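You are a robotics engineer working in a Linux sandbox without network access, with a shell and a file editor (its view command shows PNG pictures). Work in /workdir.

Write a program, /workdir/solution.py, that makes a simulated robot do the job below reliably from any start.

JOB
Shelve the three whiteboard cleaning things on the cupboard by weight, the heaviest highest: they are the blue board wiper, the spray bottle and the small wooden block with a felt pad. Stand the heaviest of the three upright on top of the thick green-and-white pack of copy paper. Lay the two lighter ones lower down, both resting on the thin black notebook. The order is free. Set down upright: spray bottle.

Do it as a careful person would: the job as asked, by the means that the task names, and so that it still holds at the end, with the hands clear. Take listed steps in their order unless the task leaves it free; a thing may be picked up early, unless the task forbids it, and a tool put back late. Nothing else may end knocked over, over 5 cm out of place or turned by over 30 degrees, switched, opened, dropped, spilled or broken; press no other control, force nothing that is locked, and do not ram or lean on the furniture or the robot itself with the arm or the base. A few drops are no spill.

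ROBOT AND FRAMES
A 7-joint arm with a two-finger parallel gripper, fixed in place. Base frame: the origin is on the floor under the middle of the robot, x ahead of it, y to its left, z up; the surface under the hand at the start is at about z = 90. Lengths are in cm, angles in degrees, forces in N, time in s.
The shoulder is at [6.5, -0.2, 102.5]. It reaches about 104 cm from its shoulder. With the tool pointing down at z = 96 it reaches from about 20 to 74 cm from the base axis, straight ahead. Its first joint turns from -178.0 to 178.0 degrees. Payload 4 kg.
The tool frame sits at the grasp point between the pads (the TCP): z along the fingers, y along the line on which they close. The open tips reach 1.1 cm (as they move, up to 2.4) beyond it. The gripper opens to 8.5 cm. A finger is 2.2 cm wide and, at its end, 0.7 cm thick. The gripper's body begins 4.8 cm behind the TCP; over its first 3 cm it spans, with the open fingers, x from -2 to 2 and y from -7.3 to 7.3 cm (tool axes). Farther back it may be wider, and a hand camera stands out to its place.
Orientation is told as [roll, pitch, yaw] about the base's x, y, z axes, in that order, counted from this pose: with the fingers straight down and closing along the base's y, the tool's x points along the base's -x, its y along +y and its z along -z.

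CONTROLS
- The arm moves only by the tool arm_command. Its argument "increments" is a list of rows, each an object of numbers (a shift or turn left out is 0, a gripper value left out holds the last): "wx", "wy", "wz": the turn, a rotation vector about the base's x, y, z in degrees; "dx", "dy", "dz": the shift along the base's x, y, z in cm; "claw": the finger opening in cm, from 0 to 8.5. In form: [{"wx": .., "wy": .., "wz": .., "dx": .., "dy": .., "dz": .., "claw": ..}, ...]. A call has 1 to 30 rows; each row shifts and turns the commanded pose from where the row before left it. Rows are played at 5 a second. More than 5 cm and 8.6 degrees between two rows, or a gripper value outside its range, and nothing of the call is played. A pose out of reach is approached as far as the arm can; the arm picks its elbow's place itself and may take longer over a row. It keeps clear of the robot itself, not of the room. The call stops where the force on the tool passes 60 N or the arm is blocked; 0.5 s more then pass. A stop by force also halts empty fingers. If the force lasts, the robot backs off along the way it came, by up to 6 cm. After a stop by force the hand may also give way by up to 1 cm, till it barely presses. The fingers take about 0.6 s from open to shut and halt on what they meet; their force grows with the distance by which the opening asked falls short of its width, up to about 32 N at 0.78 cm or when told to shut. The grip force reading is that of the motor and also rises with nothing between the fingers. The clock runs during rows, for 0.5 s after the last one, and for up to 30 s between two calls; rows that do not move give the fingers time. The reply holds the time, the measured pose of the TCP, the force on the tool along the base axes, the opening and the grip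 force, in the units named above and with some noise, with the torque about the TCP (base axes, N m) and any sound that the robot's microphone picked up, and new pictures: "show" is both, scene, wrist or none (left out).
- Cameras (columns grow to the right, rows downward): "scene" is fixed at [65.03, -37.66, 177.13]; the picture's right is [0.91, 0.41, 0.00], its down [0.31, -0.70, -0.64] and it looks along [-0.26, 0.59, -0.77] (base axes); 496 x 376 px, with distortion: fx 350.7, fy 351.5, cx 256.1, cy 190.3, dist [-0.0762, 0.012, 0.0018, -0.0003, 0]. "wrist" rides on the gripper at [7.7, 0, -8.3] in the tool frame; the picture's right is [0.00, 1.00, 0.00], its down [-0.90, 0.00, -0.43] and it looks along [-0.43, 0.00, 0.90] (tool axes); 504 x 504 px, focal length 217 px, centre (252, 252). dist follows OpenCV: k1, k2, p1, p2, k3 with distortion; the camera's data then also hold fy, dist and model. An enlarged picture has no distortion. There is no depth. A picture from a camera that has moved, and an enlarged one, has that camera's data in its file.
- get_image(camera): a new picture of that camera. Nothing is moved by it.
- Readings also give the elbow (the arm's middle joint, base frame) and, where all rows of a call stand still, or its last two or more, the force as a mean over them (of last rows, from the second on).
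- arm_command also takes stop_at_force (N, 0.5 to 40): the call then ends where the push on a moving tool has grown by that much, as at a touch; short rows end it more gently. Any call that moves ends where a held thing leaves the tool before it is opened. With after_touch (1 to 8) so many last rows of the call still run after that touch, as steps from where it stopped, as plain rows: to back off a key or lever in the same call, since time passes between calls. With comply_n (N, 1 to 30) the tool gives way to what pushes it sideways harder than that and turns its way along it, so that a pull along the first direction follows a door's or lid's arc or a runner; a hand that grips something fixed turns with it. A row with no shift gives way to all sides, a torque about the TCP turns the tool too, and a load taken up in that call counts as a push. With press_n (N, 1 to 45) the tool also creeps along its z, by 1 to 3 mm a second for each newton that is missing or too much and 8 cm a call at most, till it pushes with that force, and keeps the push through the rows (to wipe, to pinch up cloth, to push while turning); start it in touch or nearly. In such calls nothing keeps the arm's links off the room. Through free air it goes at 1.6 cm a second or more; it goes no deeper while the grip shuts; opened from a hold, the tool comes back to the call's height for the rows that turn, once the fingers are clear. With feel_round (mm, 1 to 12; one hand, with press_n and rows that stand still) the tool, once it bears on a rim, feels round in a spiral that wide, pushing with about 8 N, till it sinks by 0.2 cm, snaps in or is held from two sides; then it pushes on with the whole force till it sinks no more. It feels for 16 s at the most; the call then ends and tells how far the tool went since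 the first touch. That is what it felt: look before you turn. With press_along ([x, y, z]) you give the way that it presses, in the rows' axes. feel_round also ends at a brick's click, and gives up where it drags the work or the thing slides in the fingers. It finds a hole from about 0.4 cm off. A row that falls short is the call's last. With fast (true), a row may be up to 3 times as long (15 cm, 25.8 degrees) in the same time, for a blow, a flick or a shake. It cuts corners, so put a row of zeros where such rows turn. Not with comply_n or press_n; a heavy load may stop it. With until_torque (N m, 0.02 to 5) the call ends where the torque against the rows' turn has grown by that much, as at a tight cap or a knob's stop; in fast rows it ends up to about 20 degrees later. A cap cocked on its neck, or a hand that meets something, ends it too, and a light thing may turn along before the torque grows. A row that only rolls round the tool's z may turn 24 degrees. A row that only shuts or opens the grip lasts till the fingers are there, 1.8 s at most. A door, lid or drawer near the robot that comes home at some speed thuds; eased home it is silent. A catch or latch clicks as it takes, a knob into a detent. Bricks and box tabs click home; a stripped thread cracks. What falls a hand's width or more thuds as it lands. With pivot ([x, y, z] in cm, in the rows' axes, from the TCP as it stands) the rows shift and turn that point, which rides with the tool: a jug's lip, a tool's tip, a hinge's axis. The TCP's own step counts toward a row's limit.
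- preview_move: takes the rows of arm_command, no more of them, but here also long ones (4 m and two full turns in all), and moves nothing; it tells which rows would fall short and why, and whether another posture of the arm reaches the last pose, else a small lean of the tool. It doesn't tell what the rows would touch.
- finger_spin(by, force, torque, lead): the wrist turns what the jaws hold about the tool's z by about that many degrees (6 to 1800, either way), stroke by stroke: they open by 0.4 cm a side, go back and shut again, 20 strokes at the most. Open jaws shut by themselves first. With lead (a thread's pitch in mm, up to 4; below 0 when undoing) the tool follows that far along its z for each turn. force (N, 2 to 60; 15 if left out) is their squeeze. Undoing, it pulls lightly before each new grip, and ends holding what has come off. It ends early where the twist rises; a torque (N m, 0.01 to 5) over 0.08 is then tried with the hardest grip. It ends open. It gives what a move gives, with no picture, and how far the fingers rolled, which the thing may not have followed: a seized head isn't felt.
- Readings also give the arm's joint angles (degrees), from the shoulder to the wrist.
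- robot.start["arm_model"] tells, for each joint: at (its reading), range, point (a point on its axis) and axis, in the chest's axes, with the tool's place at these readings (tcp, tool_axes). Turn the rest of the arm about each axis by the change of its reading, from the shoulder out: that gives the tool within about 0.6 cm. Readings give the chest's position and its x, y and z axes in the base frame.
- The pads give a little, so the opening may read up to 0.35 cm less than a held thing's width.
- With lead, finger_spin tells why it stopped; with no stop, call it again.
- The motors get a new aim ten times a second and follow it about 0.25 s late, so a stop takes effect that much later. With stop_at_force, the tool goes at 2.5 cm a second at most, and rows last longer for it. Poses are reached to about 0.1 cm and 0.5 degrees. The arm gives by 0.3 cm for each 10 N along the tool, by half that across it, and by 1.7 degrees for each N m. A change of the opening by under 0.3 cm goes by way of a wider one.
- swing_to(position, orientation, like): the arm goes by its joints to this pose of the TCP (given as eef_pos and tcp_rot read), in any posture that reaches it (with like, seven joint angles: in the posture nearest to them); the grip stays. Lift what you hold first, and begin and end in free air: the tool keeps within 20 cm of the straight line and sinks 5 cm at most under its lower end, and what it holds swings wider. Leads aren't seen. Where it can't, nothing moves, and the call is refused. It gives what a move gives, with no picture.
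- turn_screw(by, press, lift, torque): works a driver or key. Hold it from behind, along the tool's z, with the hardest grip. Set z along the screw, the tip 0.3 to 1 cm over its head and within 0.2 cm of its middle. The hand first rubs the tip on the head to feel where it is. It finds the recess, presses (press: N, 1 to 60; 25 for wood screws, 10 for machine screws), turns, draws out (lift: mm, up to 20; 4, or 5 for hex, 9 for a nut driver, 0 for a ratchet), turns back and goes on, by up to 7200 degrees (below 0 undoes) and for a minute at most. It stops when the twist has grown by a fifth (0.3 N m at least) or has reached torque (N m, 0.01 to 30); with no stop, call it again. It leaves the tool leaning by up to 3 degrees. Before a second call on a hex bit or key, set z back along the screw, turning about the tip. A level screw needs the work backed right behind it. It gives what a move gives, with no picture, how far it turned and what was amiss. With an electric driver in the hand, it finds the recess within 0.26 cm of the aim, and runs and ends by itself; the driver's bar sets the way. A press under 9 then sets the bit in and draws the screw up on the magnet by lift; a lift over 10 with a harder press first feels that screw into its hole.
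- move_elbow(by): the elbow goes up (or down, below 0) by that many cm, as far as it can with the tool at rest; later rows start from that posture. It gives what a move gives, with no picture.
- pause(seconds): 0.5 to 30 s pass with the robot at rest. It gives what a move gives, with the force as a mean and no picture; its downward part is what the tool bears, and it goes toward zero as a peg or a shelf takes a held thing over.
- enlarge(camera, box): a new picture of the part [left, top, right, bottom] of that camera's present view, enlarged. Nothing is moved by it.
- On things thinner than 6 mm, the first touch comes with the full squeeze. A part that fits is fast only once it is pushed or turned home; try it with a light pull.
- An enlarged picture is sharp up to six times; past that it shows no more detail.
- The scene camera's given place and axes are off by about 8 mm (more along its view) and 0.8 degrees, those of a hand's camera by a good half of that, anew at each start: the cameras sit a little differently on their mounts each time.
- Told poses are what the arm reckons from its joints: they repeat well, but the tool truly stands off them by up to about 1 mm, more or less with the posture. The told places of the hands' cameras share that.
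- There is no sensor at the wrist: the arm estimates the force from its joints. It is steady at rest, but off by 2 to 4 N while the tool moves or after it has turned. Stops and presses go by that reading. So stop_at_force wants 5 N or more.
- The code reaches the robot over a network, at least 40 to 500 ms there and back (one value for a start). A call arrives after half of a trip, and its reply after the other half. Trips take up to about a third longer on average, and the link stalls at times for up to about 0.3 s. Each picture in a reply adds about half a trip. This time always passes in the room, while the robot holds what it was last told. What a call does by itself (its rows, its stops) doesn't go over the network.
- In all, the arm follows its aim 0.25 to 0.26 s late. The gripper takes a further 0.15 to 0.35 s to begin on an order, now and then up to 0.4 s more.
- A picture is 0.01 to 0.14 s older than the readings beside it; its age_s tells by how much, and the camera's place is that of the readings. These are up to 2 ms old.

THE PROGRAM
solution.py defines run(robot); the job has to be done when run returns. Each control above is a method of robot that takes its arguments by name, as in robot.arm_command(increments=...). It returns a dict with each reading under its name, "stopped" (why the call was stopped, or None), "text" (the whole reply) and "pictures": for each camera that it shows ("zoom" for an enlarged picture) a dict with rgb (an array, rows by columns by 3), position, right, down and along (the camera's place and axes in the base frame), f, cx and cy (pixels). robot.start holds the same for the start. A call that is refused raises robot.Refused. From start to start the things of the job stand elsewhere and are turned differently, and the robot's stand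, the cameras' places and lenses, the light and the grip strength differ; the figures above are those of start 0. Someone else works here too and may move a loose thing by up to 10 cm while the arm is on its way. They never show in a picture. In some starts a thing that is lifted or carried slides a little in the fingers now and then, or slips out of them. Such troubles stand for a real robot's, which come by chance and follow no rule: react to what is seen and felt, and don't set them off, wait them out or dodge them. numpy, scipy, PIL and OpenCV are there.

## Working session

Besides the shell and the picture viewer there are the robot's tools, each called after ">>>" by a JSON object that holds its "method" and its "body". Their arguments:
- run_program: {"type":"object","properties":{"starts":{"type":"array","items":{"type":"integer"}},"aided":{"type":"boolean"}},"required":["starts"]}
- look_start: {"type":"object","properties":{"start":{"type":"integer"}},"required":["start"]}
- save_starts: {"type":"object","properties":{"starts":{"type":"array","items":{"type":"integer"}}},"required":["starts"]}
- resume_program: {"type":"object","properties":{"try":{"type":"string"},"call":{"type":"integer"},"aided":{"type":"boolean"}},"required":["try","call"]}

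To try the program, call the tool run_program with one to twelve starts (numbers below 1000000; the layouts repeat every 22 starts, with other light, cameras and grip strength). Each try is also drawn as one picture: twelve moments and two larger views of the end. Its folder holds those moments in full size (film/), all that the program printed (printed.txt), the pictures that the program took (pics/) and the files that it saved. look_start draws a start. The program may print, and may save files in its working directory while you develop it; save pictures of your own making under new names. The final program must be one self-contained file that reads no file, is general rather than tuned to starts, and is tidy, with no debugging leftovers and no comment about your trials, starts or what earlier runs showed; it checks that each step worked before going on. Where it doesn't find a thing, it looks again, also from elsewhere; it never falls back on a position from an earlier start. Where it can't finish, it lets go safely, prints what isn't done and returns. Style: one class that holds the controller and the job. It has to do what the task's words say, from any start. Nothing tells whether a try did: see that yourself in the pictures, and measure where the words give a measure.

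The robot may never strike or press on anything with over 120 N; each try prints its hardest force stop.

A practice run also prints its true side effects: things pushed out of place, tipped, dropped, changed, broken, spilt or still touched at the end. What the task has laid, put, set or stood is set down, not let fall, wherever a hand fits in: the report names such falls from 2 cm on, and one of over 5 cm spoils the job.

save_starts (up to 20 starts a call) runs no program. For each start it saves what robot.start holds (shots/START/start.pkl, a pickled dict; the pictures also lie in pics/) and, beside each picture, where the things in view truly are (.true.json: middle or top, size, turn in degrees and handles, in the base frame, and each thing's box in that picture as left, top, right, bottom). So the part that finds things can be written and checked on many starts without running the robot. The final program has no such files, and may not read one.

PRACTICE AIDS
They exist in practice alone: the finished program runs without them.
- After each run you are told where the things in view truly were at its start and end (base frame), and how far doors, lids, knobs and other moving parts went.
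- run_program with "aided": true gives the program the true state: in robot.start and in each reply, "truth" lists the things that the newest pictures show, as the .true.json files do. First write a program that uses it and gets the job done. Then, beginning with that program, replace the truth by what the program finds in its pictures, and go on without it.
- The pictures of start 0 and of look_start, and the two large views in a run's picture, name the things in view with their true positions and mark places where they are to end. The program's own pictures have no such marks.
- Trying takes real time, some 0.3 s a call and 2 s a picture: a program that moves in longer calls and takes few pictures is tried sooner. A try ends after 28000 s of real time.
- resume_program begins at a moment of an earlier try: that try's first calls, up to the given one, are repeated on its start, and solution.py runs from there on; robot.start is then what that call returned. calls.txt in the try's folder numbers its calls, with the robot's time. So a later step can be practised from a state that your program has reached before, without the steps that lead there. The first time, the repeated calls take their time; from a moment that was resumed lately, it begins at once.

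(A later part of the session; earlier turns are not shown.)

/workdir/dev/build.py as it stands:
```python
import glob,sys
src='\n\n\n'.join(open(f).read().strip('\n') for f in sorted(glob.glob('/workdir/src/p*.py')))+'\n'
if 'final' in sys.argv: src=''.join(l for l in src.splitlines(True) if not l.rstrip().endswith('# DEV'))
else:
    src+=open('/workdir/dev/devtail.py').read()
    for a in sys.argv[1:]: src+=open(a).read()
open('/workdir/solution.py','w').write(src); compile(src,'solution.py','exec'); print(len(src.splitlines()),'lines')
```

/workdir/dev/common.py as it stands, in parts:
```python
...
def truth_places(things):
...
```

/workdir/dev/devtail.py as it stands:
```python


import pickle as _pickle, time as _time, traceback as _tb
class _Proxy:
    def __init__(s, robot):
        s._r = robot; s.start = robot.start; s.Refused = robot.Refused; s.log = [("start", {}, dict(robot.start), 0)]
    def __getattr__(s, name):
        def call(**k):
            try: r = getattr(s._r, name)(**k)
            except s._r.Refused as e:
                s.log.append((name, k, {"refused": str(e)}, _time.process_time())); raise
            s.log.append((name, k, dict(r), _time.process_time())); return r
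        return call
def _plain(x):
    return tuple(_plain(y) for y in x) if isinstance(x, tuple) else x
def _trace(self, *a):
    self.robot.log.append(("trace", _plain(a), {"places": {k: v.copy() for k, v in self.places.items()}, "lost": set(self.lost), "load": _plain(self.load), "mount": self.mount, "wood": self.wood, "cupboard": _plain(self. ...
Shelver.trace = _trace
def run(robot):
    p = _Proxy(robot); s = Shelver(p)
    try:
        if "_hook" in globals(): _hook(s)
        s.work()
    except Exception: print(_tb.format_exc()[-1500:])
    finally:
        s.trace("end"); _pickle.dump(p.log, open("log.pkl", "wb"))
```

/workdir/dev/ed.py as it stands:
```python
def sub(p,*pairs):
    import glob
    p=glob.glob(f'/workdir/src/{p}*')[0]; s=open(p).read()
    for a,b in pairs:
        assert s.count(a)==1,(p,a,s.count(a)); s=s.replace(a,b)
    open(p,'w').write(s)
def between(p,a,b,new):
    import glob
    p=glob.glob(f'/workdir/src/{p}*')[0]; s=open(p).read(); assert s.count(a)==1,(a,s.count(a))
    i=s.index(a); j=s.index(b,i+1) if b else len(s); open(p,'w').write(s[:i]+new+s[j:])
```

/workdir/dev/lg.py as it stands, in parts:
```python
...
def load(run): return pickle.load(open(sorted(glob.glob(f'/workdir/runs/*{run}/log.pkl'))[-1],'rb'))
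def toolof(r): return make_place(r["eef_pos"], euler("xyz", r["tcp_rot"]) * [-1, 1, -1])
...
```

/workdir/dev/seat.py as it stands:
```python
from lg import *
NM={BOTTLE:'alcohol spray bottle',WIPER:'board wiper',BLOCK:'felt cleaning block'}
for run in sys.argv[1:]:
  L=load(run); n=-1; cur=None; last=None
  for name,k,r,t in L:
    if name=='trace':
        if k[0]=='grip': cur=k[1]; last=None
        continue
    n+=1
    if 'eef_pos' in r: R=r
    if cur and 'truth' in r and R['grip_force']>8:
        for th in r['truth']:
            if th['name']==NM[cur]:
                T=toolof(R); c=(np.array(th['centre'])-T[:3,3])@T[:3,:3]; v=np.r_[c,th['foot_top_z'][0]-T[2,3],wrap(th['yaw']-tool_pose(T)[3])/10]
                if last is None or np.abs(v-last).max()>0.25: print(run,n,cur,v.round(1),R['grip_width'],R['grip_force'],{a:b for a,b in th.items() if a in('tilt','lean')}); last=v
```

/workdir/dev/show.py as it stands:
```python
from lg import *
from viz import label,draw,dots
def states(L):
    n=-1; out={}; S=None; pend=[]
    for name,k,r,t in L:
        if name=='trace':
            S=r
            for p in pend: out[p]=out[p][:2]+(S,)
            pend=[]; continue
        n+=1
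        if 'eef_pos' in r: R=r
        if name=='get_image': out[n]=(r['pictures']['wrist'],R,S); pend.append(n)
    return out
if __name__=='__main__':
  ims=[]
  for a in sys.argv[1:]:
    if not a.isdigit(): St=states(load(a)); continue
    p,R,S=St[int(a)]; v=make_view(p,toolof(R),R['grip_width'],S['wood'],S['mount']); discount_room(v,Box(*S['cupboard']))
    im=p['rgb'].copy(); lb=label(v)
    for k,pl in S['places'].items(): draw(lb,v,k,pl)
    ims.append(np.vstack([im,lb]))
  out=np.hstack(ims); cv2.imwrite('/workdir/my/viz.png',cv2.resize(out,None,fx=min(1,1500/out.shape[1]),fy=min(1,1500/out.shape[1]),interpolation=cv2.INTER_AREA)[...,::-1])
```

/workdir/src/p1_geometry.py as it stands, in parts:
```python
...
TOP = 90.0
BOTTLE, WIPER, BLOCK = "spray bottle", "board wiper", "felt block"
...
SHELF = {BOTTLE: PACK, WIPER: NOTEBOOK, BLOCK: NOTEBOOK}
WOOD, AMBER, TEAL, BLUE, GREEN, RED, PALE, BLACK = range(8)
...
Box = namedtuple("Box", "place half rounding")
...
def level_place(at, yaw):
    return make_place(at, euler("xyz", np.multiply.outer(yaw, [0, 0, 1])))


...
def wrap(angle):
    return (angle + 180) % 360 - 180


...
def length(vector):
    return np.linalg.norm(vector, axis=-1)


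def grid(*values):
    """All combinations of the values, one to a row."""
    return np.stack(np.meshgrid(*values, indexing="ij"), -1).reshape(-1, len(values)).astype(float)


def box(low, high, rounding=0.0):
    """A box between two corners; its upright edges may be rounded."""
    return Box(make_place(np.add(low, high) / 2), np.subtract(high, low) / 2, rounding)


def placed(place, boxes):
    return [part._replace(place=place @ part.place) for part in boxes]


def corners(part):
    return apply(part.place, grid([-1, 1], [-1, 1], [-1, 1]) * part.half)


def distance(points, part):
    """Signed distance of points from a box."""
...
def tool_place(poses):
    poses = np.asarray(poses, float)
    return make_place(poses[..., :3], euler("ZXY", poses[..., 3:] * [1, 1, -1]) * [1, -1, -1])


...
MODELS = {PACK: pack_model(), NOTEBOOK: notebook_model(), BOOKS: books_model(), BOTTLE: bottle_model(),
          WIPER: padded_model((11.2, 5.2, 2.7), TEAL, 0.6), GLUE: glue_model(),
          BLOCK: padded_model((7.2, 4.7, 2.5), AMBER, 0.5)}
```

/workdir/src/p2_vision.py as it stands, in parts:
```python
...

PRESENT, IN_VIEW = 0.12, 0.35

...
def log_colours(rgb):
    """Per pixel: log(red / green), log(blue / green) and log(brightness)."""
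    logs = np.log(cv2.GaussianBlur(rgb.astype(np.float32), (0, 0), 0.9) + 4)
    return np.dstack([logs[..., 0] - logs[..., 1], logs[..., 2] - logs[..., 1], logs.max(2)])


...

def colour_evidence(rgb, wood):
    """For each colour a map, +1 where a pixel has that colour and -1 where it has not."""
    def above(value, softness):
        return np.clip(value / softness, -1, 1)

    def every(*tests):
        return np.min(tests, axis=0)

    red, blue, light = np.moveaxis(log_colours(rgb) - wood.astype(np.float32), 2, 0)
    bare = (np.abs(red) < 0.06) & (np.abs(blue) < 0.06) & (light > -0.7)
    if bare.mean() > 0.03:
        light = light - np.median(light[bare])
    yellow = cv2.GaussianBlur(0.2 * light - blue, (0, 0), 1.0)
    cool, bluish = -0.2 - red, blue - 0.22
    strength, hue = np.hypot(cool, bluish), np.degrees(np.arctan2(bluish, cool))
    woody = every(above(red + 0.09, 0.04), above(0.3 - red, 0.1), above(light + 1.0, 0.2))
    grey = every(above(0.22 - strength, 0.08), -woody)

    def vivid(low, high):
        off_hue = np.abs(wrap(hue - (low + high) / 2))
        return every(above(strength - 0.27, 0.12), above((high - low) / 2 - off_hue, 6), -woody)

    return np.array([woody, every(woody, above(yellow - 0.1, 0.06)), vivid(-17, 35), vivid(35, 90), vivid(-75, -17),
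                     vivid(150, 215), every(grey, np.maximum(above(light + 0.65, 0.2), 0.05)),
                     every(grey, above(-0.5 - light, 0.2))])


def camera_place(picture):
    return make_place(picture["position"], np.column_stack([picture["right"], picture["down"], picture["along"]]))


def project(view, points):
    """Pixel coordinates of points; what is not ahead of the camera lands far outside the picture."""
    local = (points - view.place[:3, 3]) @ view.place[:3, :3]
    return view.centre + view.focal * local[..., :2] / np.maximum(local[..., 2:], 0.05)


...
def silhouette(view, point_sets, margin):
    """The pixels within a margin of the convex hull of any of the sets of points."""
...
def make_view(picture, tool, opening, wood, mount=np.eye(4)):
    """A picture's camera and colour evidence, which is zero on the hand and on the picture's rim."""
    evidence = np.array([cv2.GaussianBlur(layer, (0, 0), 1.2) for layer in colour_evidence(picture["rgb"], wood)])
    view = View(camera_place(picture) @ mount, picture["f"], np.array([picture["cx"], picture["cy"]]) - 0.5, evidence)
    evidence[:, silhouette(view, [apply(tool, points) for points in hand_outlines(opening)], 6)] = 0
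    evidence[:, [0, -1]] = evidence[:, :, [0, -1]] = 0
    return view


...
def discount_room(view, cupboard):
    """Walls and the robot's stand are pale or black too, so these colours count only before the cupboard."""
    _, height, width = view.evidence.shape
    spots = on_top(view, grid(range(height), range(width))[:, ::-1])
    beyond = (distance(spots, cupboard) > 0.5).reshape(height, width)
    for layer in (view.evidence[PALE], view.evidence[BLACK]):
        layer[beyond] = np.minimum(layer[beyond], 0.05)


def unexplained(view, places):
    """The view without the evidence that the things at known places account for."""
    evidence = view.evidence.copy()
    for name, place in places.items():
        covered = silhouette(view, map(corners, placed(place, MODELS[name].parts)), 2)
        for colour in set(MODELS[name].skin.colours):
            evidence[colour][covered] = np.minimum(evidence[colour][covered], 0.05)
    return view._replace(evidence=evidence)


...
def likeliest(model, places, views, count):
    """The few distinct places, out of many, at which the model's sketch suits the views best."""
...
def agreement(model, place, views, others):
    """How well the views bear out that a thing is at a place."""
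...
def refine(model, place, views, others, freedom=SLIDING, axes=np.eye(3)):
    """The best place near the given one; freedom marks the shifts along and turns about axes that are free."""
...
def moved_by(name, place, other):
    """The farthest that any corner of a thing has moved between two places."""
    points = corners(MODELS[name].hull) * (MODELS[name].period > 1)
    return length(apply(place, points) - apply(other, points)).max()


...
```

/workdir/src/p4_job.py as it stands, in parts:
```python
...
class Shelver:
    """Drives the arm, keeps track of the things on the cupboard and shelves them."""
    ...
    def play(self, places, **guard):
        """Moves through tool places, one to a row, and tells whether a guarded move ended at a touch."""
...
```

```bash
cd /workdir/dev && sed -i "s/R\['grip_force'\]>8:/R['grip_force']>8 and R['grip_width']>1:/; s/wrap(th\['yaw'\]-tool_pose(T)\[3\])\/10/th['tilt']\/10/" seat.py && python3 seat.py start0 start1 start2 start3 start5 start6; python3 lg.py start5 10 45; python3 lg.py start1 60 100 -v
```

```text
start0 22 spray bottle [ -2.9   0.8   3.4 -15.4   0. ] 3.04 31.8 {'tilt': 0}
start0 57 board wiper [-0.1 -0.   1.1 -2.4  0. ] 5.21 31.7 {'tilt': 0}
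start0 63 board wiper [ 0.  -0.   1.7 -3.1  0. ] 5.21 31.4 {'tilt': 0}
start0 103 felt block [ 0.1 -0.   1.3 -2.5  0. ] 4.71 31.5 {'tilt': 0}
start0 104 felt block [ 0.1 -0.   3.  -4.3  0. ] 4.67 31.5 {'tilt': 0}
start1 22 spray bottle [ -5.5  -0.    8.6 -21.3   0. ] 2.39 39.8 {'tilt': 0}
start1 51 board wiper [-0.1  0.   1.1 -2.5  0. ] 5.2 39.3 {'tilt': 0}
start1 224 board wiper [ 0.1  0.   1.2 -2.5  0. ] 5.36 39.7 {'tilt': 0}
start1 226 board wiper [ 0.1  0.   1.1 -2.7  0.5] 5.36 39.4 {'tilt': 5}
start2 24 spray bottle [ -5.6  -0.1   8.5 -21.4   0. ] 2.39 33.0 {'tilt': 0}
start2 28 spray bottle [ -5.8   0.    8.8 -21.6   0. ] 2.39 32.9 {'tilt': 0}
start2 55 board wiper [ 0.3 -0.   1.2 -2.5  0. ] 5.21 32.9 {'tilt': 0}
start2 56 board wiper [ 0.3 -0.1  1.5 -2.9  0.1] 5.21 32.5 {'tilt': 1}
start2 57 board wiper [ 0.4 -0.   1.8 -3.3  0.2] 5.21 32.5 {'tilt': 2}
start2 82 felt block [-0.  -0.   1.3 -2.6  0. ] 4.71 32.0 {'tilt': 0}
start2 88 felt block [ 0.1 -0.1  1.9 -3.2  0.1] 4.68 32.7 {'tilt': 1}
start3 24 spray bottle [ -3.7   0.8   1.4 -15.3   0.1] 3.24 21.7 {'tilt': 1}
start3 49 spray bottle [ -7.    0.1   7.3 -21.3   0. ] 2.4 22.1 {'tilt': 0}
start3 80 board wiper [-0.1 -0.   1.4 -2.8  0. ] 5.31 21.9 {'tilt': 0}
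start3 84 board wiper [-0.1 -0.1  1.4 -3.   0.5] 5.31 21.8 {'tilt': 5}
start3 87 board wiper [-0.  -0.1  1.3 -2.8  0.2] 5.25 20.7 {'tilt': 2}
start3 123 felt block [ 0.1  0.   1.4 -2.6  0. ] 4.68 20.4 {'tilt': 0}
start5 22 spray bottle [ -3.8   1.    0.5 -15.2   0. ] 2.81 41.7 {'tilt': 0}
start6 24 spray bottle [ -3.9  -0.7   0.7 -15.2   0. ] 3.15 41.6 {'tilt': 0}
start6 30 spray bottle [ -3.8  -0.9   0.5 -15.2   0.3] 2.79 41.7 {'tilt': 3}
start6 60 board wiper [-0.2 -0.   1.4 -2.7  0. ] 5.19 41.3 {'tilt': 0}
start6 101 felt block [ 1.   0.   2.  -2.8  0. ] 4.68 41.2 {'tilt': 0}
10 get_image 
   find pack of copy paper (array([65.41,  7.47, 90.  ]), np.float64(1.0), array([-0.69, -0.13,  0.67]))
   find notebook (array([44.82, 32.61, 90.  ]), np.float64(1.0), array([ 0.02,  0.41, -0.41]))
   find books (array([16.01, 60.88, 90.  ]), np.float64(1.0), array([-0.21,  0.37, -0.54]))
   find spray bottle (array([21.78, 50.67, 90.  ]), np.float64(1.0), array([-0.25, -0.11,  1.8 ]))
   find board wiper (array([ 6.71, 47.28, 90.  ]), np.float64(1.0), array([-0.29, -0.02, -0.65]))
   find glue stick (array([22.52, 41.23, 90.  ]), np.float64(1.0), array([-0.28,  0.03, -0.29]))
   find felt block None
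   grip spray bottle [ 22.   50.4 105.2 129.8   0.   80. ] [3.8 2.7 5.2]
11 arm_c 2 claw t30 [ 27.   38.6 126.   61.3   0.3  14.9] w 3.84 fz 7.2 
12 arm_c 27  t36 [ 28.3  42.8 106.9 130.    0.2  80.1] w 3.84 fz 1.6 
13 get_image 
14 arm_c 2  t38 [ 28.2  43.  106.9 129.4   0.1  80. ] w 3.84 fz 1.6 
15 pause   t39 F [-2.14, -1.73, 1.89] 
16 arm_c 11 G t42 [ 24.7  47.1 106.  129.4   0.2  80.1] w 3.84 fz -0.2 
17 get_image 
18 arm_c 2  t43 [ 24.6  47.4 106.  129.4   0.1  80.1] w 3.84 fz -0.1 
19 pause   t44 F [0.42, 0.16, 0.12] 
20 arm_c 10 G t47 [ 21.8  50.7 105.1 129.5   0.2  80.1] w 3.84 fz -0.9 
21 get_image 
22 arm_c 2 claw t49 [ 21.9  50.7 105.2 129.4   0.2  80.1] w 2.81 fz -0.1 
23 arm_c 7  t50 [ 21.8  50.7 108.7 129.5   0.1  80. ] w 2.81 fz -7.7 
   release spray bottle [ 65.2   7.1 110.4  66.2   0.   80. ] [ 4.7  2.7 -0. ]
24 arm_c 9  t54 [ 31.9  46.2 109.6  97.5   0.   79.9] w 0.0 fz 1.8 
25 arm_c 11  t55 [ 31.8  46.2 109.5  97.5   0.1  79.9] w 0.0 fz 1.3 stopped in row 2: the held thing left the tool; the commande
26 arm_c 11  t57 [ 33.1  36.4 111.2  97.4   0.1  79.8] w 0.0 fz 0.1 
27 get_image 
28 arm_c 19  t63 [ 30.   41.6 128.   59.9   0.1  24.1] w 0.0 fz 5.8 
29 get_image 
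30 arm_c 9  t66 [ 46.3  26.1 128.   33.1   0.3  23.9] w 0.0 fz 5.5 
31 get_image 
32 arm_c 9  t69 [ 53.6   6.3 128.    7.5   0.3  23.9] w 0.0 fz 6.8 
33 get_image 
   find spray bottle (array([30.36, 49.01, 92.95]), np.float64(-0.1), array([  1.2 , -11.08,   0.7 ]))
   find felt block None
34 arm_c 11  t85 [ 49.6   6.  137.1   7.6   0.2  23.9] w 0.0 fz 5.7 
35 get_image 
36 arm_c 2  t86 [ 49.2   5.8 138.    7.6   0.2  23.9] w 0.0 fz 4.5 
37 get_image 
38 arm_c 2  t88 [ 49.2   5.8 138.    7.6   0.2  23.9] w 0.0 fz 5.5 
39 get_image 
40 arm_c 2  t90 [ 49.2   5.8 138.    7.6   0.2  23.9] w 0.0 fz 5.8 
41 get_image 
42 arm_c 2  t92 [ 49.2   5.8 138.    7.6   0.2  23.9] w 0.0 fz 6.2 
43 get_image 
44 arm_c 2  t94 [ 49.2   5.8 138.    7.6   0.2  23.9] w 0.0 fz 6.1 
45 get_image 
60 arm_c 18 G t115 [ 35.6  38.7  93.8 152.5  -0.1   9.5] w 5.2 fz -2.4 stopped in row 18: the force on the tool changed by as much 
61 pause   t116 F [1.09, 0.75, -2.31] 
62 arm_c 2 claw t118 [ 35.6  38.7  93.8 152.5  -0.1   9.5] w 7.15 fz -2.9 
63 arm_c 11  t120 [ 37.1  37.9 103.6 152.5  -0.2   9.5] w 7.15 fz -1.8 
64 get_image 
       note 0.79>0.80(0.6) 0.2; boar 0.89>0.90(1.0) 0.1; glue 0.56>0.62(0.5) 0.1;
   grip felt block [ 22.   57.6  92.8 203.6  -5.   10. ] [5.8 4.7 2.7]
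65 arm_c 2 claw t123 [ 37.1  37.9 103.6 152.5  -0.1   9.5] w 5.77 fz -2.1 
66 arm_c 12  t126 [ 23.9  57.5 102.6 203.3  -4.7  10.4] w 5.77 fz -1.0 
67 get_image 
       boar 0.73>0.92(0.5) 0.7; glue 0.28>0.30(1.0) 0.3; felt 0.76>0.80(1.0) 0.3;
68 arm_c 2  t128 [ 23.9  57.3 102.6 202.7  -4.8  10.3] w 5.77 fz -2.0 
69 pause   t129 F [2.17, 1.91, -2.06] 
70 arm_c 12 G t132 [ 22.8  57.4  97.2 202.7  -4.7  10.3] w 5.77 fz 0.1 
71 get_image 
       glue 0.34>0.35(0.8) 0.0; felt -1.00>-0.98(1.0) 7.5;
   find felt block None
72 arm_c 11  t135 [ 24.7  57.3 107.  202.7  -4.7  10.3] w 5.77 fz 0.2 
73 arm_c 16  t139 [ 23.1  51.3 117.4 136.6  -2.5  17.2] w 5.77 fz 0.3 
74 get_image 
       note 0.80>0.79(0.4) 0.3; book 0.57>0.61(0.9) 0.3; boar 0.81>0.81(1.0) 0.2; glue 0.31>0.31(1.0) 0.1;
75 arm_c 16  t143 [ 21.6  45.3 127.8  70.6   0.2  24.2] w 5.77 fz -0.1 
76 get_image 
       pack 0.86>0.86(0.6) 0.6; book 0.59>0.60(1.0) 0.1; boar 0.85>0.84(0.8) 0.3; glue 0.37>0.39(1.0) 0.2;
77 arm_c 9  t147 [ 39.4  34.4 127.9  45.5   0.4  24.2] w 5.77 fz -0.6 
78 get_image 
       pack 0.83>0.84(0.8) 0.2; note 0.75>0.75(0.7) 0.2; book 0.66>0.69(0.5) 0.3; spra 0.57>0.79(0.5) 1.0; boar 0.89>0.90(1.0) 0.3; glue 0.29>0.31(1.0) 0.1;
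79 arm_c 10  t150 [ 51.9  14.  127.9  16.8   0.5  24.1] w 5.77 fz -0.9 
80 get_image 
       pack 0.74>0.74(0.8) 0.2; spra 0.44>0.47(0.9) 1.6; boar 0.82>0.84(0.8) 0.3;
   find felt block (array([29.85, 54.82, 90.  ]), np.float64(1.0), array([ 0.15, -0.18,  1.35]))
   grip felt block [29.9 54.8 92.5 24.3  0.  -0. ] [7.9 4.7 6.3]
81 arm_c 2 claw t160 [ 51.8  13.9 127.9  16.9   0.5  24.1] w 7.88 fz -0.3 
82 arm_c 8  t162 [ 44.5  27.6 119.4  19.2   0.   16.1] w 7.88 fz -1.0 
83 get_image 
       pack 0.82>0.83(0.7) 0.3; note 0.81>0.83(0.7) 0.6; spra 0.71>0.78(0.5) 0.3; boar 0.84>0.89(0.7) 0.3; glue 0.29>0.44(0.4) 0.9; felt 0.58>0.61(1.0) 0.5;
84 arm_c 8  t165 [ 37.   41.3 110.8  21.5   0.1   8.3] w 7.88 fz 0.6 
85 get_image 
       pack 0.83>0.85(0.5) 0.3; note 0.54>0.52(0.5) 0.3; boar 0.77>0.78(1.0) 0.3; felt 0.64>0.65(1.0) 0.2;
86 arm_c 8  t168 [ 29.8  54.9 102.5  24.1   0.2   0.2] w 7.88 fz 1.4 
87 get_image 
       boar 0.16>0.25(0.9) 1.7; glue 0.20>0.24(1.0) 0.3; felt 0.36>0.39(1.0) 0.4;
88 arm_c 2  t170 [ 29.4  54.9 102.4  23.6   0.2   0.2] w 7.88 fz 2.1 
89 pause   t171 F [-4.14, 0.5, 2.06] 
90 arm_c 11 G t174 [29.5 54.9 96.9 23.5  0.1  0.1] w 7.88 fz -1.5 
91 get_image 
       boar 0.15>0.20(0.4) 0.5; glue 0.37>0.46(0.4) 0.3; felt 0.08>0.10(1.0) 0.3;
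92 arm_c 2  t175 [29.4 55.  96.9 25.3  0.2  0.2] w 7.88 fz -2.1 
93 pause   t176 F [-0.25, -0.18, -2.44] 
94 arm_c 9 G t179 [29.4 55.  92.3 25.3  0.1  0.2] w 7.88 fz 0.4 
95 get_image 
       felt -0.23>-0.19(1.0) 0.4;
   find felt block None
96 arm_c 11  t182 [ 29.4  55.  102.4  25.3   0.2   0.2] w 7.88 fz 1.6 
97 arm_c 7  t184 [ 22.5  47.4 113.6  50.3   0.2   4.3] w 7.88 fz -0.6 
98 get_image 
       note 0.85>0.86(0.6) 0.4; book 0.66>0.74(0.4) 1.1; boar 0.79>0.79(1.0) 0.1; glue 0.25>0.29(1.0) 0.3;
99 arm_c 7  t187 [ 15.8  39.8 124.9  75.8   0.    8.4] w 7.88 fz -0.6 
100 get_image 
```

View /workdir/runs/009_start5/film.png

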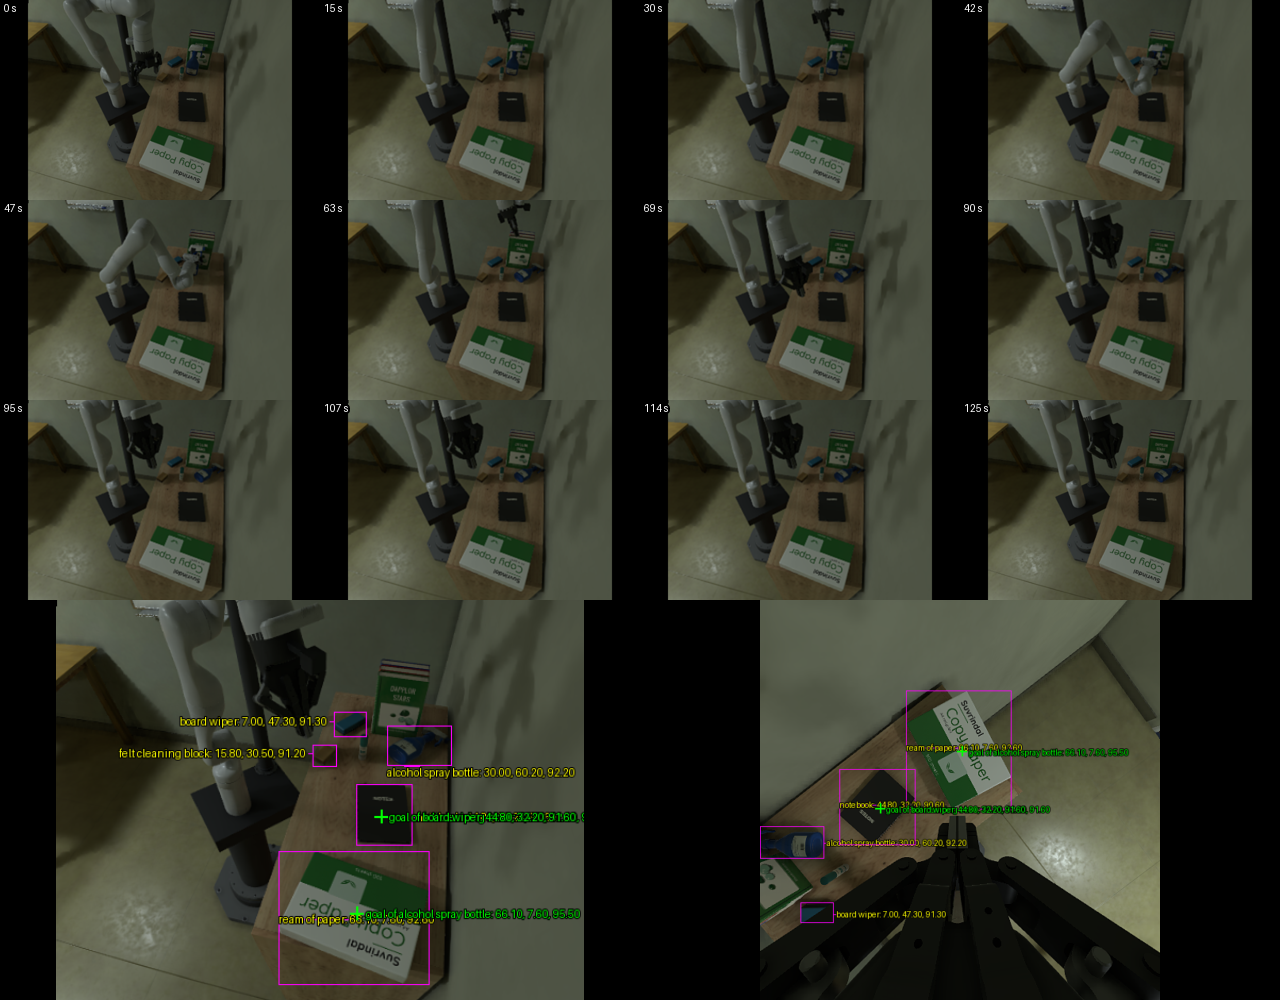

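```bash
cd /workdir/dev && python3 show.py start1 87 95 start5 10 27; sed -n 20,28p ../runs/009_start5/calls.txt | cut -c1-200; python3 lg.py start3 22 52
```

```text
20 46.7 s arm_command
21 46.8 s get_image
22 48.6 s arm_command
23 50.5 s arm_command
24 53.7 s arm_command
25 54.6 s arm_command
26 57.3 s arm_command
27 57.4 s get_image
28 62.6 s arm_command
22 arm_c 10 G t50 [ 37.1  61.4 105.3  66.7  -0.2  69.9] w 3.84 fz 0.8 
23 get_image 
24 arm_c 2 claw t53 [ 37.1  61.4 105.3  66.7  -0.3  69.9] w 3.24 fz 0.1 
25 arm_c 7  t56 [ 37.   61.4 108.8  66.7   0.2  70.4] w 3.24 fz -6.6 
   release spray bottle [ 67.8  15.1 110.4  -2.5   0.   70. ] [ 4.7  2.7 -0.1]
26 arm_c 8  t61 [ 41.2  56.4 108.7 105.6   0.   70. ] w 3.24 fz -3.9 
27 get_image 
28 pause   t62 F [-1.4, 1.06, -4.62] 
29 arm_c 18 G t67 [ 41.2  56.5 105.3 105.6   0.   70. ] w 3.24 fz -3.3 stopped in row 18: the force on the tool changed by as much 
30 pause   t68 F [-0.04, 0.77, -4.59] 
31 arm_c 5 G t69 [ 41.2  56.4 105.3 105.7   0.1  70. ] w 3.24 fz -0.9 stopped in row 4: the force on the tool changed by as much a
32 pause   t70 F [0.07, -1.54, -1.73] 
33 arm_c 2 claw t72 [ 41.2  56.4 105.3 106.1   0.1  70. ] w 4.68 fz 0.0 
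34 arm_c 11  t74 [ 43.7  47.4 108.7 106.    0.   70.1] w 4.68 fz 0.2 
35 get_image 
   grip spray bottle [ 40.8  56.8 111.2  17.2   0.   50. ] [7.2 2.4 6.4]
36 arm_c 2 claw t77 [ 43.8  47.4 108.7 106.    0.   70.1] w 7.2 fz -0.5 
37 arm_c 11  t81 [ 36.4  47.9 117.9  82.2   3.8  47. ] w 7.2 fz -2.3 
38 get_image 
39 arm_c 15  t88 [ 33.5  54.5 117.5  17.7  -0.1  50.1] w 7.2 fz -2.4 
40 get_image 
41 arm_c 2  t90 [ 33.4  54.6 117.5  15.6   0.1  50.2] w 7.2 fz -0.5 
42 pause   t91 F [2.23, -1.64, -0.68] 
43 arm_c 12 G t94 [ 37.5  55.7 114.1  15.6   0.1  50.1] w 7.2 fz -1.4 
44 get_image 
45 arm_c 2  t95 [ 37.4  55.9 114.1  14.4  -0.3  50.4] w 7.2 fz -0.6 
46 pause   t97 F [-0.67, -0.42, -0.75] 
47 arm_c 9 G t99 [ 40.8  56.7 111.3  14.4  -0.2  50.5] w 7.2 fz 2.2 
48 get_image 
49 arm_c 2 claw t101 [ 40.7  56.7 111.3  14.3  -0.1  50.4] w 2.4 fz 1.6 
50 arm_c 7  t103 [ 40.8  56.7 114.7  14.4  -0.2  50.4] w 2.4 fz -4.8 
   release spray bottle [ 68.5  15.  116.4 -33.3  -0.   50. ] [ 4.4  2.4 -0. ]
51 arm_c 16  t108 [ 51.2  41.2 117.1  -4.   -0.1  50.1] w 2.4 fz -4.2 
52 get_image 
```

View /workdir/my/viz.png

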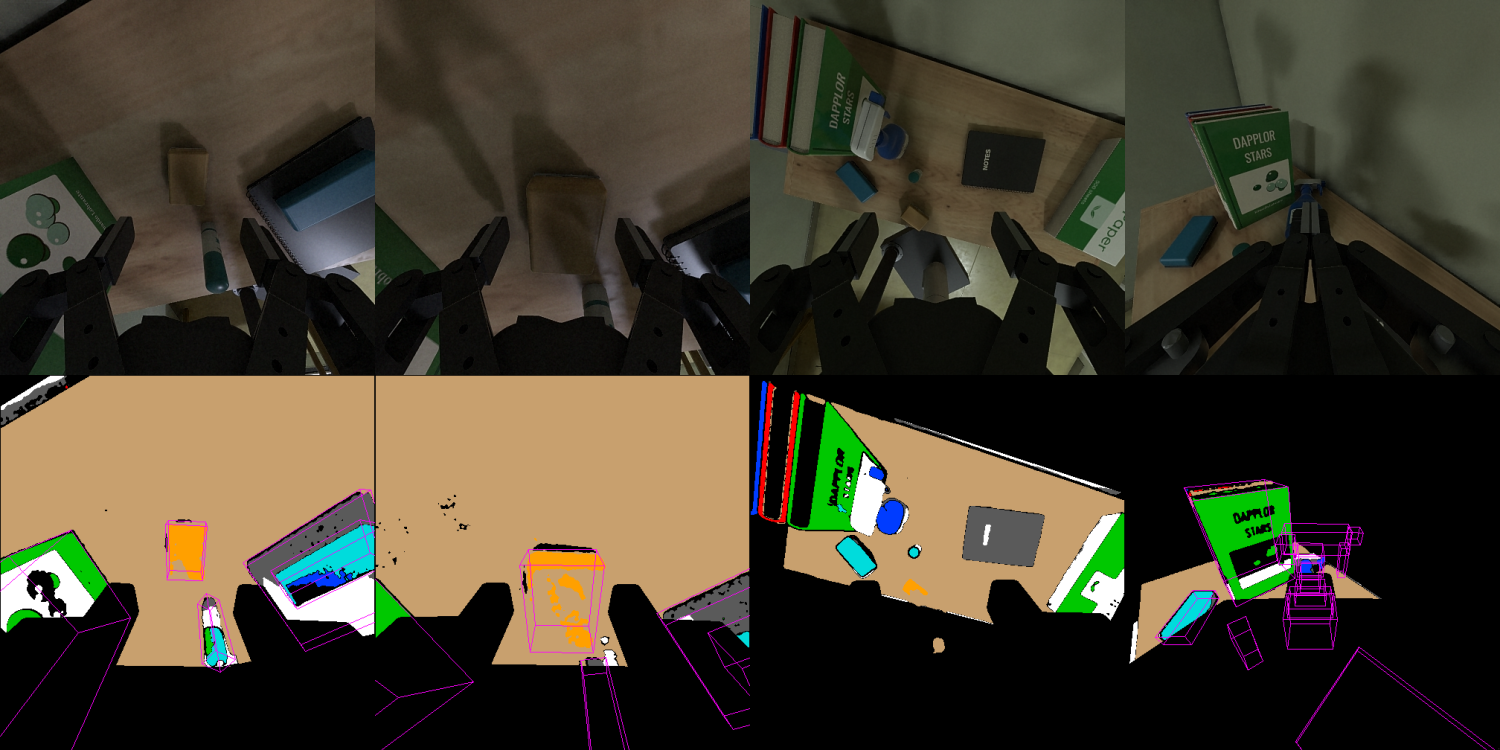

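```bash
cd /workdir/dev && cat > data.py <<'EOF'
from lg import *
def frames(pattern='*'):
    "all aided pictures with truth places, wood, mount"
    for f in sorted(glob.glob(f'/workdir/runs/{pattern}/log.pkl')):
        if int(f.split('/')[3][:3])<8: continue
        L=pickle.load(open(f,'rb')); S=L[-1][2]; n=-1; T={}; load=None
        for name,k,r,t in L:
            if name=='trace': continue
            n+=1
            if 'eef_pos' in r: R=r
            if 'truth' in r:
                new=truth_places([x for x in r['truth'] if x.get('tilt',0)<6]); T.update(new)
            if name=='get_image' and 'truth' in r:
                yield dict(run=f.split('/')[3],n=n,pic=r['pictures']['wrist'],R=R,T=dict(T),fresh=set(new),S=S)
def view_of(F):
    v=make_view(F['pic'],toolof(F['R']),F['R']['grip_width'],F['S']['wood'],F['S']['mount']); discount_room(v,Box(*F['S']['cupboard'])); return v
EOF
cat > blk.py <<'EOF'
from data import *
out=[]
for F in frames():
    if BLOCK not in F['fresh']: continue
    v=view_of(F); P=F['T'][BLOCK]; oth=[b for k,p in F['T'].items() if k!=BLOCK for b in placed(p,MODELS[k].parts)]
    a=agreement(MODELS[BLOCK],P,[v],oth)
    if a.seen<0.7 or P[2,3]>90.5: continue
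    lc=log_colours(F['pic']['rgb'])-F['S']['wood']
    ins=silhouette(v,[corners(placed(P,[box((-3.1,-1.9,1),(3.1,1.9,2.4))])[0])],0)&(v.evidence[WOOD]!=0)
    ring=silhouette(v,[corners(placed(P,[box((-7,-6,0),(7,6,2.5))])[0])],0)&~silhouette(v,[corners(placed(P,[box((-4.2,-3,0),(4.2,3,2.5))])[0])],1)&(v.evidence[WOOD]>0)
    if ins.sum()<50 or ring.sum()<50: continue
    rng=np.random.default_rng(0); c=project(v,P[None,:3,3])[0]
    out.append((F['run'],F['n'],a.mean,rng.choice(lc[ins],200),rng.choice(lc[ring],200),c,F['pic']['rgb'],lc,v.place[2,3]))
pickle.dump(out,open('/tmp/blk.pkl','wb'))
print(len(out),np.percentile([o[2] for o in out],[0,5,10,25,50]))
I=np.array([o[3] for o in out]); O=np.array([o[4] for o in out]); ref=np.median(O,1,keepdims=True)
for nm,i,o in (('global',I,O),('local',I-ref,O-ref)):
    i=i.reshape(-1,3); o=o.reshape(-1,3); C=np.cov(i.T)+np.cov(o.T); w=np.linalg.solve(C,i.mean(0)-o.mean(0)); w/=-w[1]
    for ww in (w,np.array([0,-1,.2])): print(nm,ww,i.mean(0),o.mean(0),np.percentile(i@ww,[2,10,50,90]),np.percentile(o@ww,[10,50,90,98]))
out.sort(key=lambda o:o[2]); seen={}; ims=[]
for o in out:
    seen[o[0]]=seen.get(o[0],0)+1
    if seen[o[0]]>2: continue
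    lc=o[7]; y=cv2.GaussianBlur((lc@w).astype(np.float32),(0,0),1); ims.append(np.vstack([cv2.resize(o[6],(250,250)),cv2.resize(cv2.applyColorMap(np.clip(128+y*400,0,255).astype(np.uint8),cv2.COLORMAP_TURBO)[...,::-1],(250,250))])); print(o[:3])
    if len(ims)==6: break
cv2.imwrite('/workdir/my/viz.png',np.hstack(ims)[...,::-1])
EOF
python3 blk.py
```

```text
161 [-0.51 -0.33 -0.12  0.21  0.57]
global [ 0.12 -1.    0.17] [ 0.05 -0.21 -0.31] [-0.   -0.02 -0.19] [-0.06  0.08  0.17  0.23] [-0.06 -0.01  0.04  0.09]
global [ 0.  -1.   0.2] [ 0.05 -0.21 -0.31] [-0.   -0.02 -0.19] [-0.08  0.07  0.16  0.21] [-0.06 -0.01  0.03  0.07]
local [ 0.13 -1.    0.21] [ 0.05 -0.2  -0.16] [ 0.   -0.01 -0.03] [-0.02  0.11  0.18  0.24] [-0.03  0.01  0.05  0.09]
local [ 0.  -1.   0.2] [ 0.05 -0.2  -0.16] [ 0.   -0.01 -0.03] [-0.02  0.1   0.18  0.23] [-0.03  0.01  0.05  0.09]
('009_start1', 248, np.float64(-0.5133486040647305))
('009_start1', 138, np.float64(-0.4086019239656141))
('009_start0', 77, np.float64(-0.3971064320273403))
('009_start3', 69, np.float64(-0.372676168249599))
('009_start3', 95, np.float64(-0.12155086643275856))
('009_start0', 60, np.float64(-0.10277887762131827))
```

View /workdir/my/viz.png

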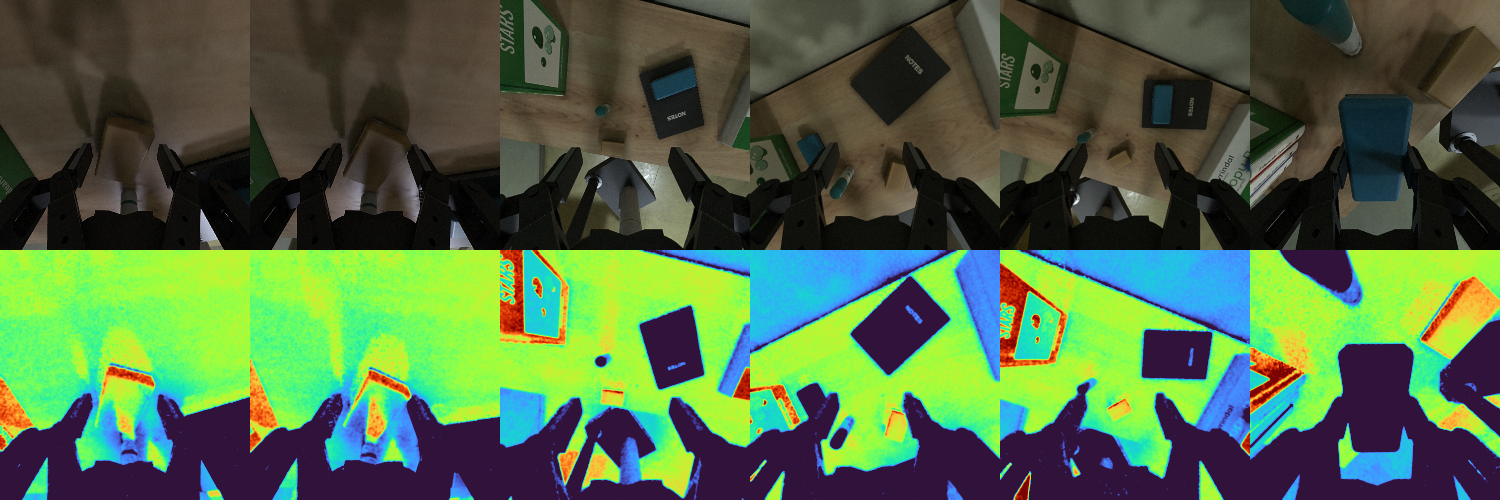

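```bash
cd /workdir/dev && cat > blk2.py <<'EOF'
from data import *
import os
cv2.setNumThreads(1)
D=[]
for F in frames():
    if BLOCK not in F['fresh']: continue
    if F['run']=='009_start1' and F['n']>140 and F['n']%3: continue
    v=view_of(F); P=F['T'][BLOCK]; oth=[b for k,p in F['T'].items() if k!=BLOCK for b in placed(p,MODELS[k].parts)]
    a=agreement(MODELS[BLOCK],P,[v],oth)
    if a.seen<0.7 or P[2,3]>91.5: continue
    red,blue,light=np.moveaxis(log_colours(F['pic']['rgb'])-F['S']['wood'].astype(np.float32),2,0)
    bare = (np.abs(red) < 0.06) & (np.abs(blue) < 0.06) & (light > -0.7)
    if bare.mean() > 0.03: light = light - np.median(light[bare])
    D.append((F['run'],F['n'],v._replace(evidence=None),P,oth,red,blue,light,v.evidence[WOOD]==0,Box(*F['S']['cupboard'])))
print(len(D))
ab=lambda v,s:np.clip(v/s,-1,1)
M=MODELS[BLOCK]
def ev(d,thr,k,sig,soft,r0=0.09,l0=1.0):
    _,_,v,P,oth,red,blue,light,blind,cup=d
    woody=np.min([ab(red+r0,.04),ab(.3-red,.1),ab(light+l0,.2)],axis=0)
    y=np.clip(cv2.GaussianBlur(0.2*light-blue+0.12*red,(0,0),1.0),-0.15,0.25)
    s=v.focal*sig/(v.place[2,3]-TOP)
    loc=cv2.GaussianBlur(np.where(woody>0,y,-0.03).astype(np.float32),(0,0),s)
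    E=np.zeros((8,504,504),np.float32); E[AMBER]=cv2.GaussianBlur(np.minimum(woody,ab(y-k*loc-thr,soft)),(0,0),1.2); E[:,blind]=0
    return v._replace(evidence=E)
def test(par):
    E=[];A=[];B=[]; rng=np.random.default_rng(0)
    for d in D:
        v=ev(d,*par); P=d[3]; p=refine(M,P@level_place((.4,-.3,0),5),[v],d[4]); E.append(moved_by(BLOCK,P,p)); A.append(agreement(M,p,[v],d[4]).mean)
        g=grid(np.arange(-15,15,1.5),np.arange(-15,15,1.5),[0],[0,45,90,135]); g=g[length(g[:,:2])>7]; Q=P@level_place(g[:,:3],g[:,3]); Q=Q[distance(Q[:,:3,3]-[0,0,9],d[9])<-2]
        q=likeliest(M,Q,[v],1)[0]; a=agreement(M,q,[v],d[4]); B.append(a.mean if a.seen>.5 else -1)
    return par,'err',np.percentile(E,[50,75,90,97,100]),'true',np.percentile(A,[0,3,10,50]),'false',np.percentile(B,[50,90,97,100])
if __name__=='__main__':
  from multiprocessing import Pool
  with Pool(2) as p:
    for r in p.imap(test,eval(sys.argv[1])): print(*r)
EOF
OMP_NUM_THREADS=1 OPENBLAS_NUM_THREADS=1 python3 blk2.py "[(.1,0,1,.06),(.07,0,1,.06),(.05,.5,1.5,.06),(.03,.7,1.5,.06),(.03,.7,3,.06),(.05,.7,3,.06),(.02,.8,1.5,.1),(.04,1,4,.06),(.03,.7,1.5,.1,.12,1.3),(.03,.7,.8,.1,.12,1.3),(.04,.7,2,.08,.12,1.3)]"
```

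```text
196
(0.1, 0, 1, 0.06) err [0.3  0.45 0.67 1.3  4.64] true [-0.53 -0.28  0.21  0.61] false [-1.   -1.   -1.   -0.97]
(0.07, 0, 1, 0.06) err [0.26 0.39 0.58 0.85 2.81] true [-0.27 -0.02  0.5   0.72] false [-1.   -0.9  -0.16  0.06]
(0.05, 0.5, 1.5, 0.06) err [0.26 0.38 0.51 0.73 1.17] true [-0.2  -0.01  0.4   0.65] false [-1.   -0.76 -0.32  0.01]
(0.03, 0.7, 1.5, 0.06) err [0.24 0.35 0.49 0.65 1.03] true [-0.12  0.13  0.44  0.65] false [-1.   -0.2  -0.04  0.16]
(0.03, 0.7, 3, 0.06) err [0.25 0.37 0.51 0.73 1.5 ] true [-0.08  0.29  0.59  0.75] false [-1.    0.06  0.15  0.47]
(0.05, 0.7, 3, 0.06) err [0.26 0.4  0.51 0.71 1.04] true [-0.15  0.09  0.5   0.67] false [-1.   -0.73 -0.19  0.17]
(0.02, 0.8, 1.5, 0.1) err [0.24 0.37 0.5  0.73 1.1 ] true [-0.06  0.15  0.32  0.47] false [-1.   -0.04  0.03  0.15]
(0.04, 1, 4, 0.06) err [0.25 0.37 0.5  0.74 1.02] true [-0.08  0.14  0.57  0.72] false [-1.   -0.16  0.05  0.4 ]
(0.03, 0.7, 1.5, 0.1, 0.12, 1.3) err [0.24 0.36 0.5  0.62 1.07] true [-0.08  0.13  0.31  0.49] false [-1.   -0.12 -0.04  0.12]
(0.03, 0.7, 0.8, 0.1, 0.12, 1.3) err [0.24 0.38 0.51 0.68 0.94] true [-0.13  0.03  0.16  0.31] false [-1.   -0.17 -0.13 -0.04]
(0.04, 0.7, 2, 0.08, 0.12, 1.3) err [0.25 0.36 0.49 0.68 1.65] true [-0.1   0.12  0.38  0.59] false [-1.   -0.25 -0.1   0.14]
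```

```bash
cd /workdir/dev && python3 - <<'EOF'
from ed import *
between('p2','def colour_evidence(','def camera_place','''def colour_evidence(rgb, wood, scale):
    """For each colour a map: +1 where a pixel has it, -1 where not, DOUBT where shade or glare may hide it.

    The felt block differs little from the cupboard, so it is also compared with the wood right round it;
    scale is the number of pixels to a cm there.
    """
    def above(value, softness):
        return np.clip(value / softness, -1, 1)

    def every(*tests):
        return np.min(tests, axis=0)

    red, blue, light = np.moveaxis(log_colours(rgb) - wood.astype(np.float32), 2, 0)
    bare = (np.abs(red) < 0.06) & (np.abs(blue) < 0.06) & (light > -0.7)
    if bare.mean() > 0.03:
        light = light - np.median(light[bare])
    cool, bluish = -0.2 - red, blue - 0.22
    strength, hue = np.hypot(cool, bluish), np.degrees(np.arctan2(bluish, cool))
    woody = every(above(red + 0.09, 0.04), above(0.3 - red, 0.1), above(light + 1.0, 0.2))
    yellow = np.clip(cv2.GaussianBlur(0.2 * light + 0.12 * red - blue, (0, 0), 1.0), -0.15, 0.25)
    around = cv2.GaussianBlur(np.where(woody > 0, yellow, -0.03), (0, 0), 1.5 * scale)

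    def vivid(low, high):
        within = (high - low) / 2 - np.abs(wrap(hue - (low + high) / 2))
        return every(above(strength - 0.27, 0.12), np.maximum(above(within, 6), DOUBT), above(within + 20, 6), -woody)

    def grey(tint, shade):
        return every(above(tint - strength, 0.08), np.maximum(above(shade, 0.2), DOUBT), -woody)

    return np.array([woody, every(woody, above(yellow - 0.5 * around - 0.052, 0.06)), vivid(-17, 35), vivid(35, 90),
                     vivid(-75, -17), vivid(150, 215), grey(0.22, light + 0.65), grey(0.28, -0.5 - light)])


''')
sub('p2',('PRESENT, IN_VIEW = 0.12, 0.35','PRESENT, DOUBT, ABSENT, IN_VIEW = 0.1, 0.05, -0.3, 0.35'),
('''    evidence = np.array([cv2.GaussianBlur(layer, (0, 0), 1.2) for layer in colour_evidence(picture["rgb"], wood)])
''','''    layers = colour_evidence(picture["rgb"], wood, picture["f"] / max(picture["position"][2] - TOP, 10))
    evidence = np.array([cv2.GaussianBlur(layer, (0, 0), 1.2) for layer in layers])
'''),('np.minimum(layer[beyond], 0.05)','np.minimum(layer[beyond], DOUBT)'),('[covered], 0.05)','[covered], DOUBT)'))
EOF
cat > conf.py <<'EOF'
from data import *
cv2.setNumThreads(1)
def one(F):
    v=view_of(F); out=[]
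    for n,P in F['T'].items():
        if n not in F['fresh'] or P[2,3]>95.3 or (F['R']['grip_force']>8 and n in SHELF and length(P[:2,3]-F['R']['eef_pos'][:2])<5): continue
        M=MODELS[n]; oth=[b for k,p in F['T'].items() if k!=n for b in placed(p,MODELS[k].parts)]
        a=agreement(M,P,[v],oth)
        if a.seen<IN_VIEW: continue
        p=refine(M,P,[v],oth); b=agreement(M,p,[v],oth); out.append((n,F['run'],F['n'],a.mean,b.mean,a.seen,moved_by(n,P,p),*(np.linalg.inv(P)@p)[:2,3]))
    return out
if __name__=='__main__':
    from multiprocessing import Pool
    with Pool(2) as p: R=sum(p.imap(one,frames(*sys.argv[1:])),[])
    for n in MODELS:
        r=[x for x in R if x[0]==n]; A=np.array([x[3:] for x in r])
        print(n,len(r),'true',np.percentile(A[:,0],[0,2,10,50]),'gain',np.percentile(A[:,1]-A[:,0],[50,90,100]),'move',np.percentile(A[:,3],[50,90,98,100]),'bias',np.median(A[:,4:],0))
        for x in [x for x in r if x[4]<-0.15 or (x[6]>1.2 and x[4]>x[3]+0.2)][:5]: print('    ',x[1:3],np.round(x[3:],2))
EOF
export OMP_NUM_THREADS=1 OPENBLAS_NUM_THREADS=1; time python3 conf.py
```

```text
pack of copy paper 177 true [0.35 0.53 0.65 0.77] gain [0.02 0.06 0.14] move [0.66 0.99 1.98 2.79] bias [ 0.4  -0.17]
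notebook 249 true [-0.17  0.48  0.56  0.84] gain [0.01 0.07 0.19] move [0.46 1.02 2.09 4.64] bias [-0.01 -0.23]
books 99 true [0.05 0.11 0.39 0.58] gain [0.06 0.14 0.2 ] move [0.62 1.7  2.09 2.44] bias [-0.18  0.23]
spray bottle 113 true [0.07 0.21 0.33 0.56] gain [0.04 0.11 0.19] move [0.6  1.79 7.07 7.1 ] bias [-0.22 -0.02]
board wiper 224 true [0.05 0.37 0.6  0.78] gain [0.02 0.11 0.28] move [0.27 0.71 2.03 5.13] bias [0.03 0.11]
     ('008_start18', 4) [ 0.62  0.86  0.53  2.06 -0.88  0.83]
     ('009_start1', 38) [ 0.54  0.81  0.42  1.58  0.78 -0.52]
     ('009_start6', 10) [ 0.52  0.8   0.45  1.37 -0.44  0.52]
glue stick 204 true [-0.44  0.    0.12  0.33] gain [0.05 0.14 0.36] move [0.27 0.58 0.76 2.59] bias [-0.13 -0.04]
     ('008_start18', 91) [-0.44 -0.07  0.55  2.59 -0.51  2.54]
felt block 250 true [-0.32 -0.22  0.27  0.61] gain [0.01 0.12 0.44] move [0.27 0.59 1.19 4.58] bias [ 0.07 -0.06]
     ('008_start18', 93) [ 0.37  0.82  0.68  2.44  0.62 -1.31]
     ('009_start0', 75) [-0.32 -0.08  0.55  4.13  2.3  -0.82]
     ('009_start1', 120) [-0.22 -0.18  0.97  0.21  0.12  0.04]
     ('009_start1', 138) [-0.23 -0.2   0.97  0.4   0.08  0.23]
     ('009_start1', 153) [-0.24 -0.21  0.97  0.42  0.29  0.16]
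real	0m50.787s
user	1m30.877s
sys	0m7.960s
```

```bash
cd /workdir && cat > dev/x_slip.py <<'EOF'
def run(robot):
    s=Shelver(robot); a=s.pose; b=np.array([31.9,46.2,109.6,97.5,0,80])
    for t in np.linspace(0,1,25)[1:]:
        try: s.play(tool_place([a+t*(b-a)]))
        except Setback as e: print(str(e)[:50])
        r=s.reading; B=[x for x in r['truth'] if x['name']=='alcohol spray bottle'][0]
        print(r['clock'],np.round(r['eef_pos'],1),r['grip_width'],B['centre'],B['tilt'],r.get('sound',''))
        if r['grip_width']<1 and B['tilt']>60: break
    print(r['text'])
EOF
python3 dev/build.py dev/x_slip.py
```

```text
1274 lines
```

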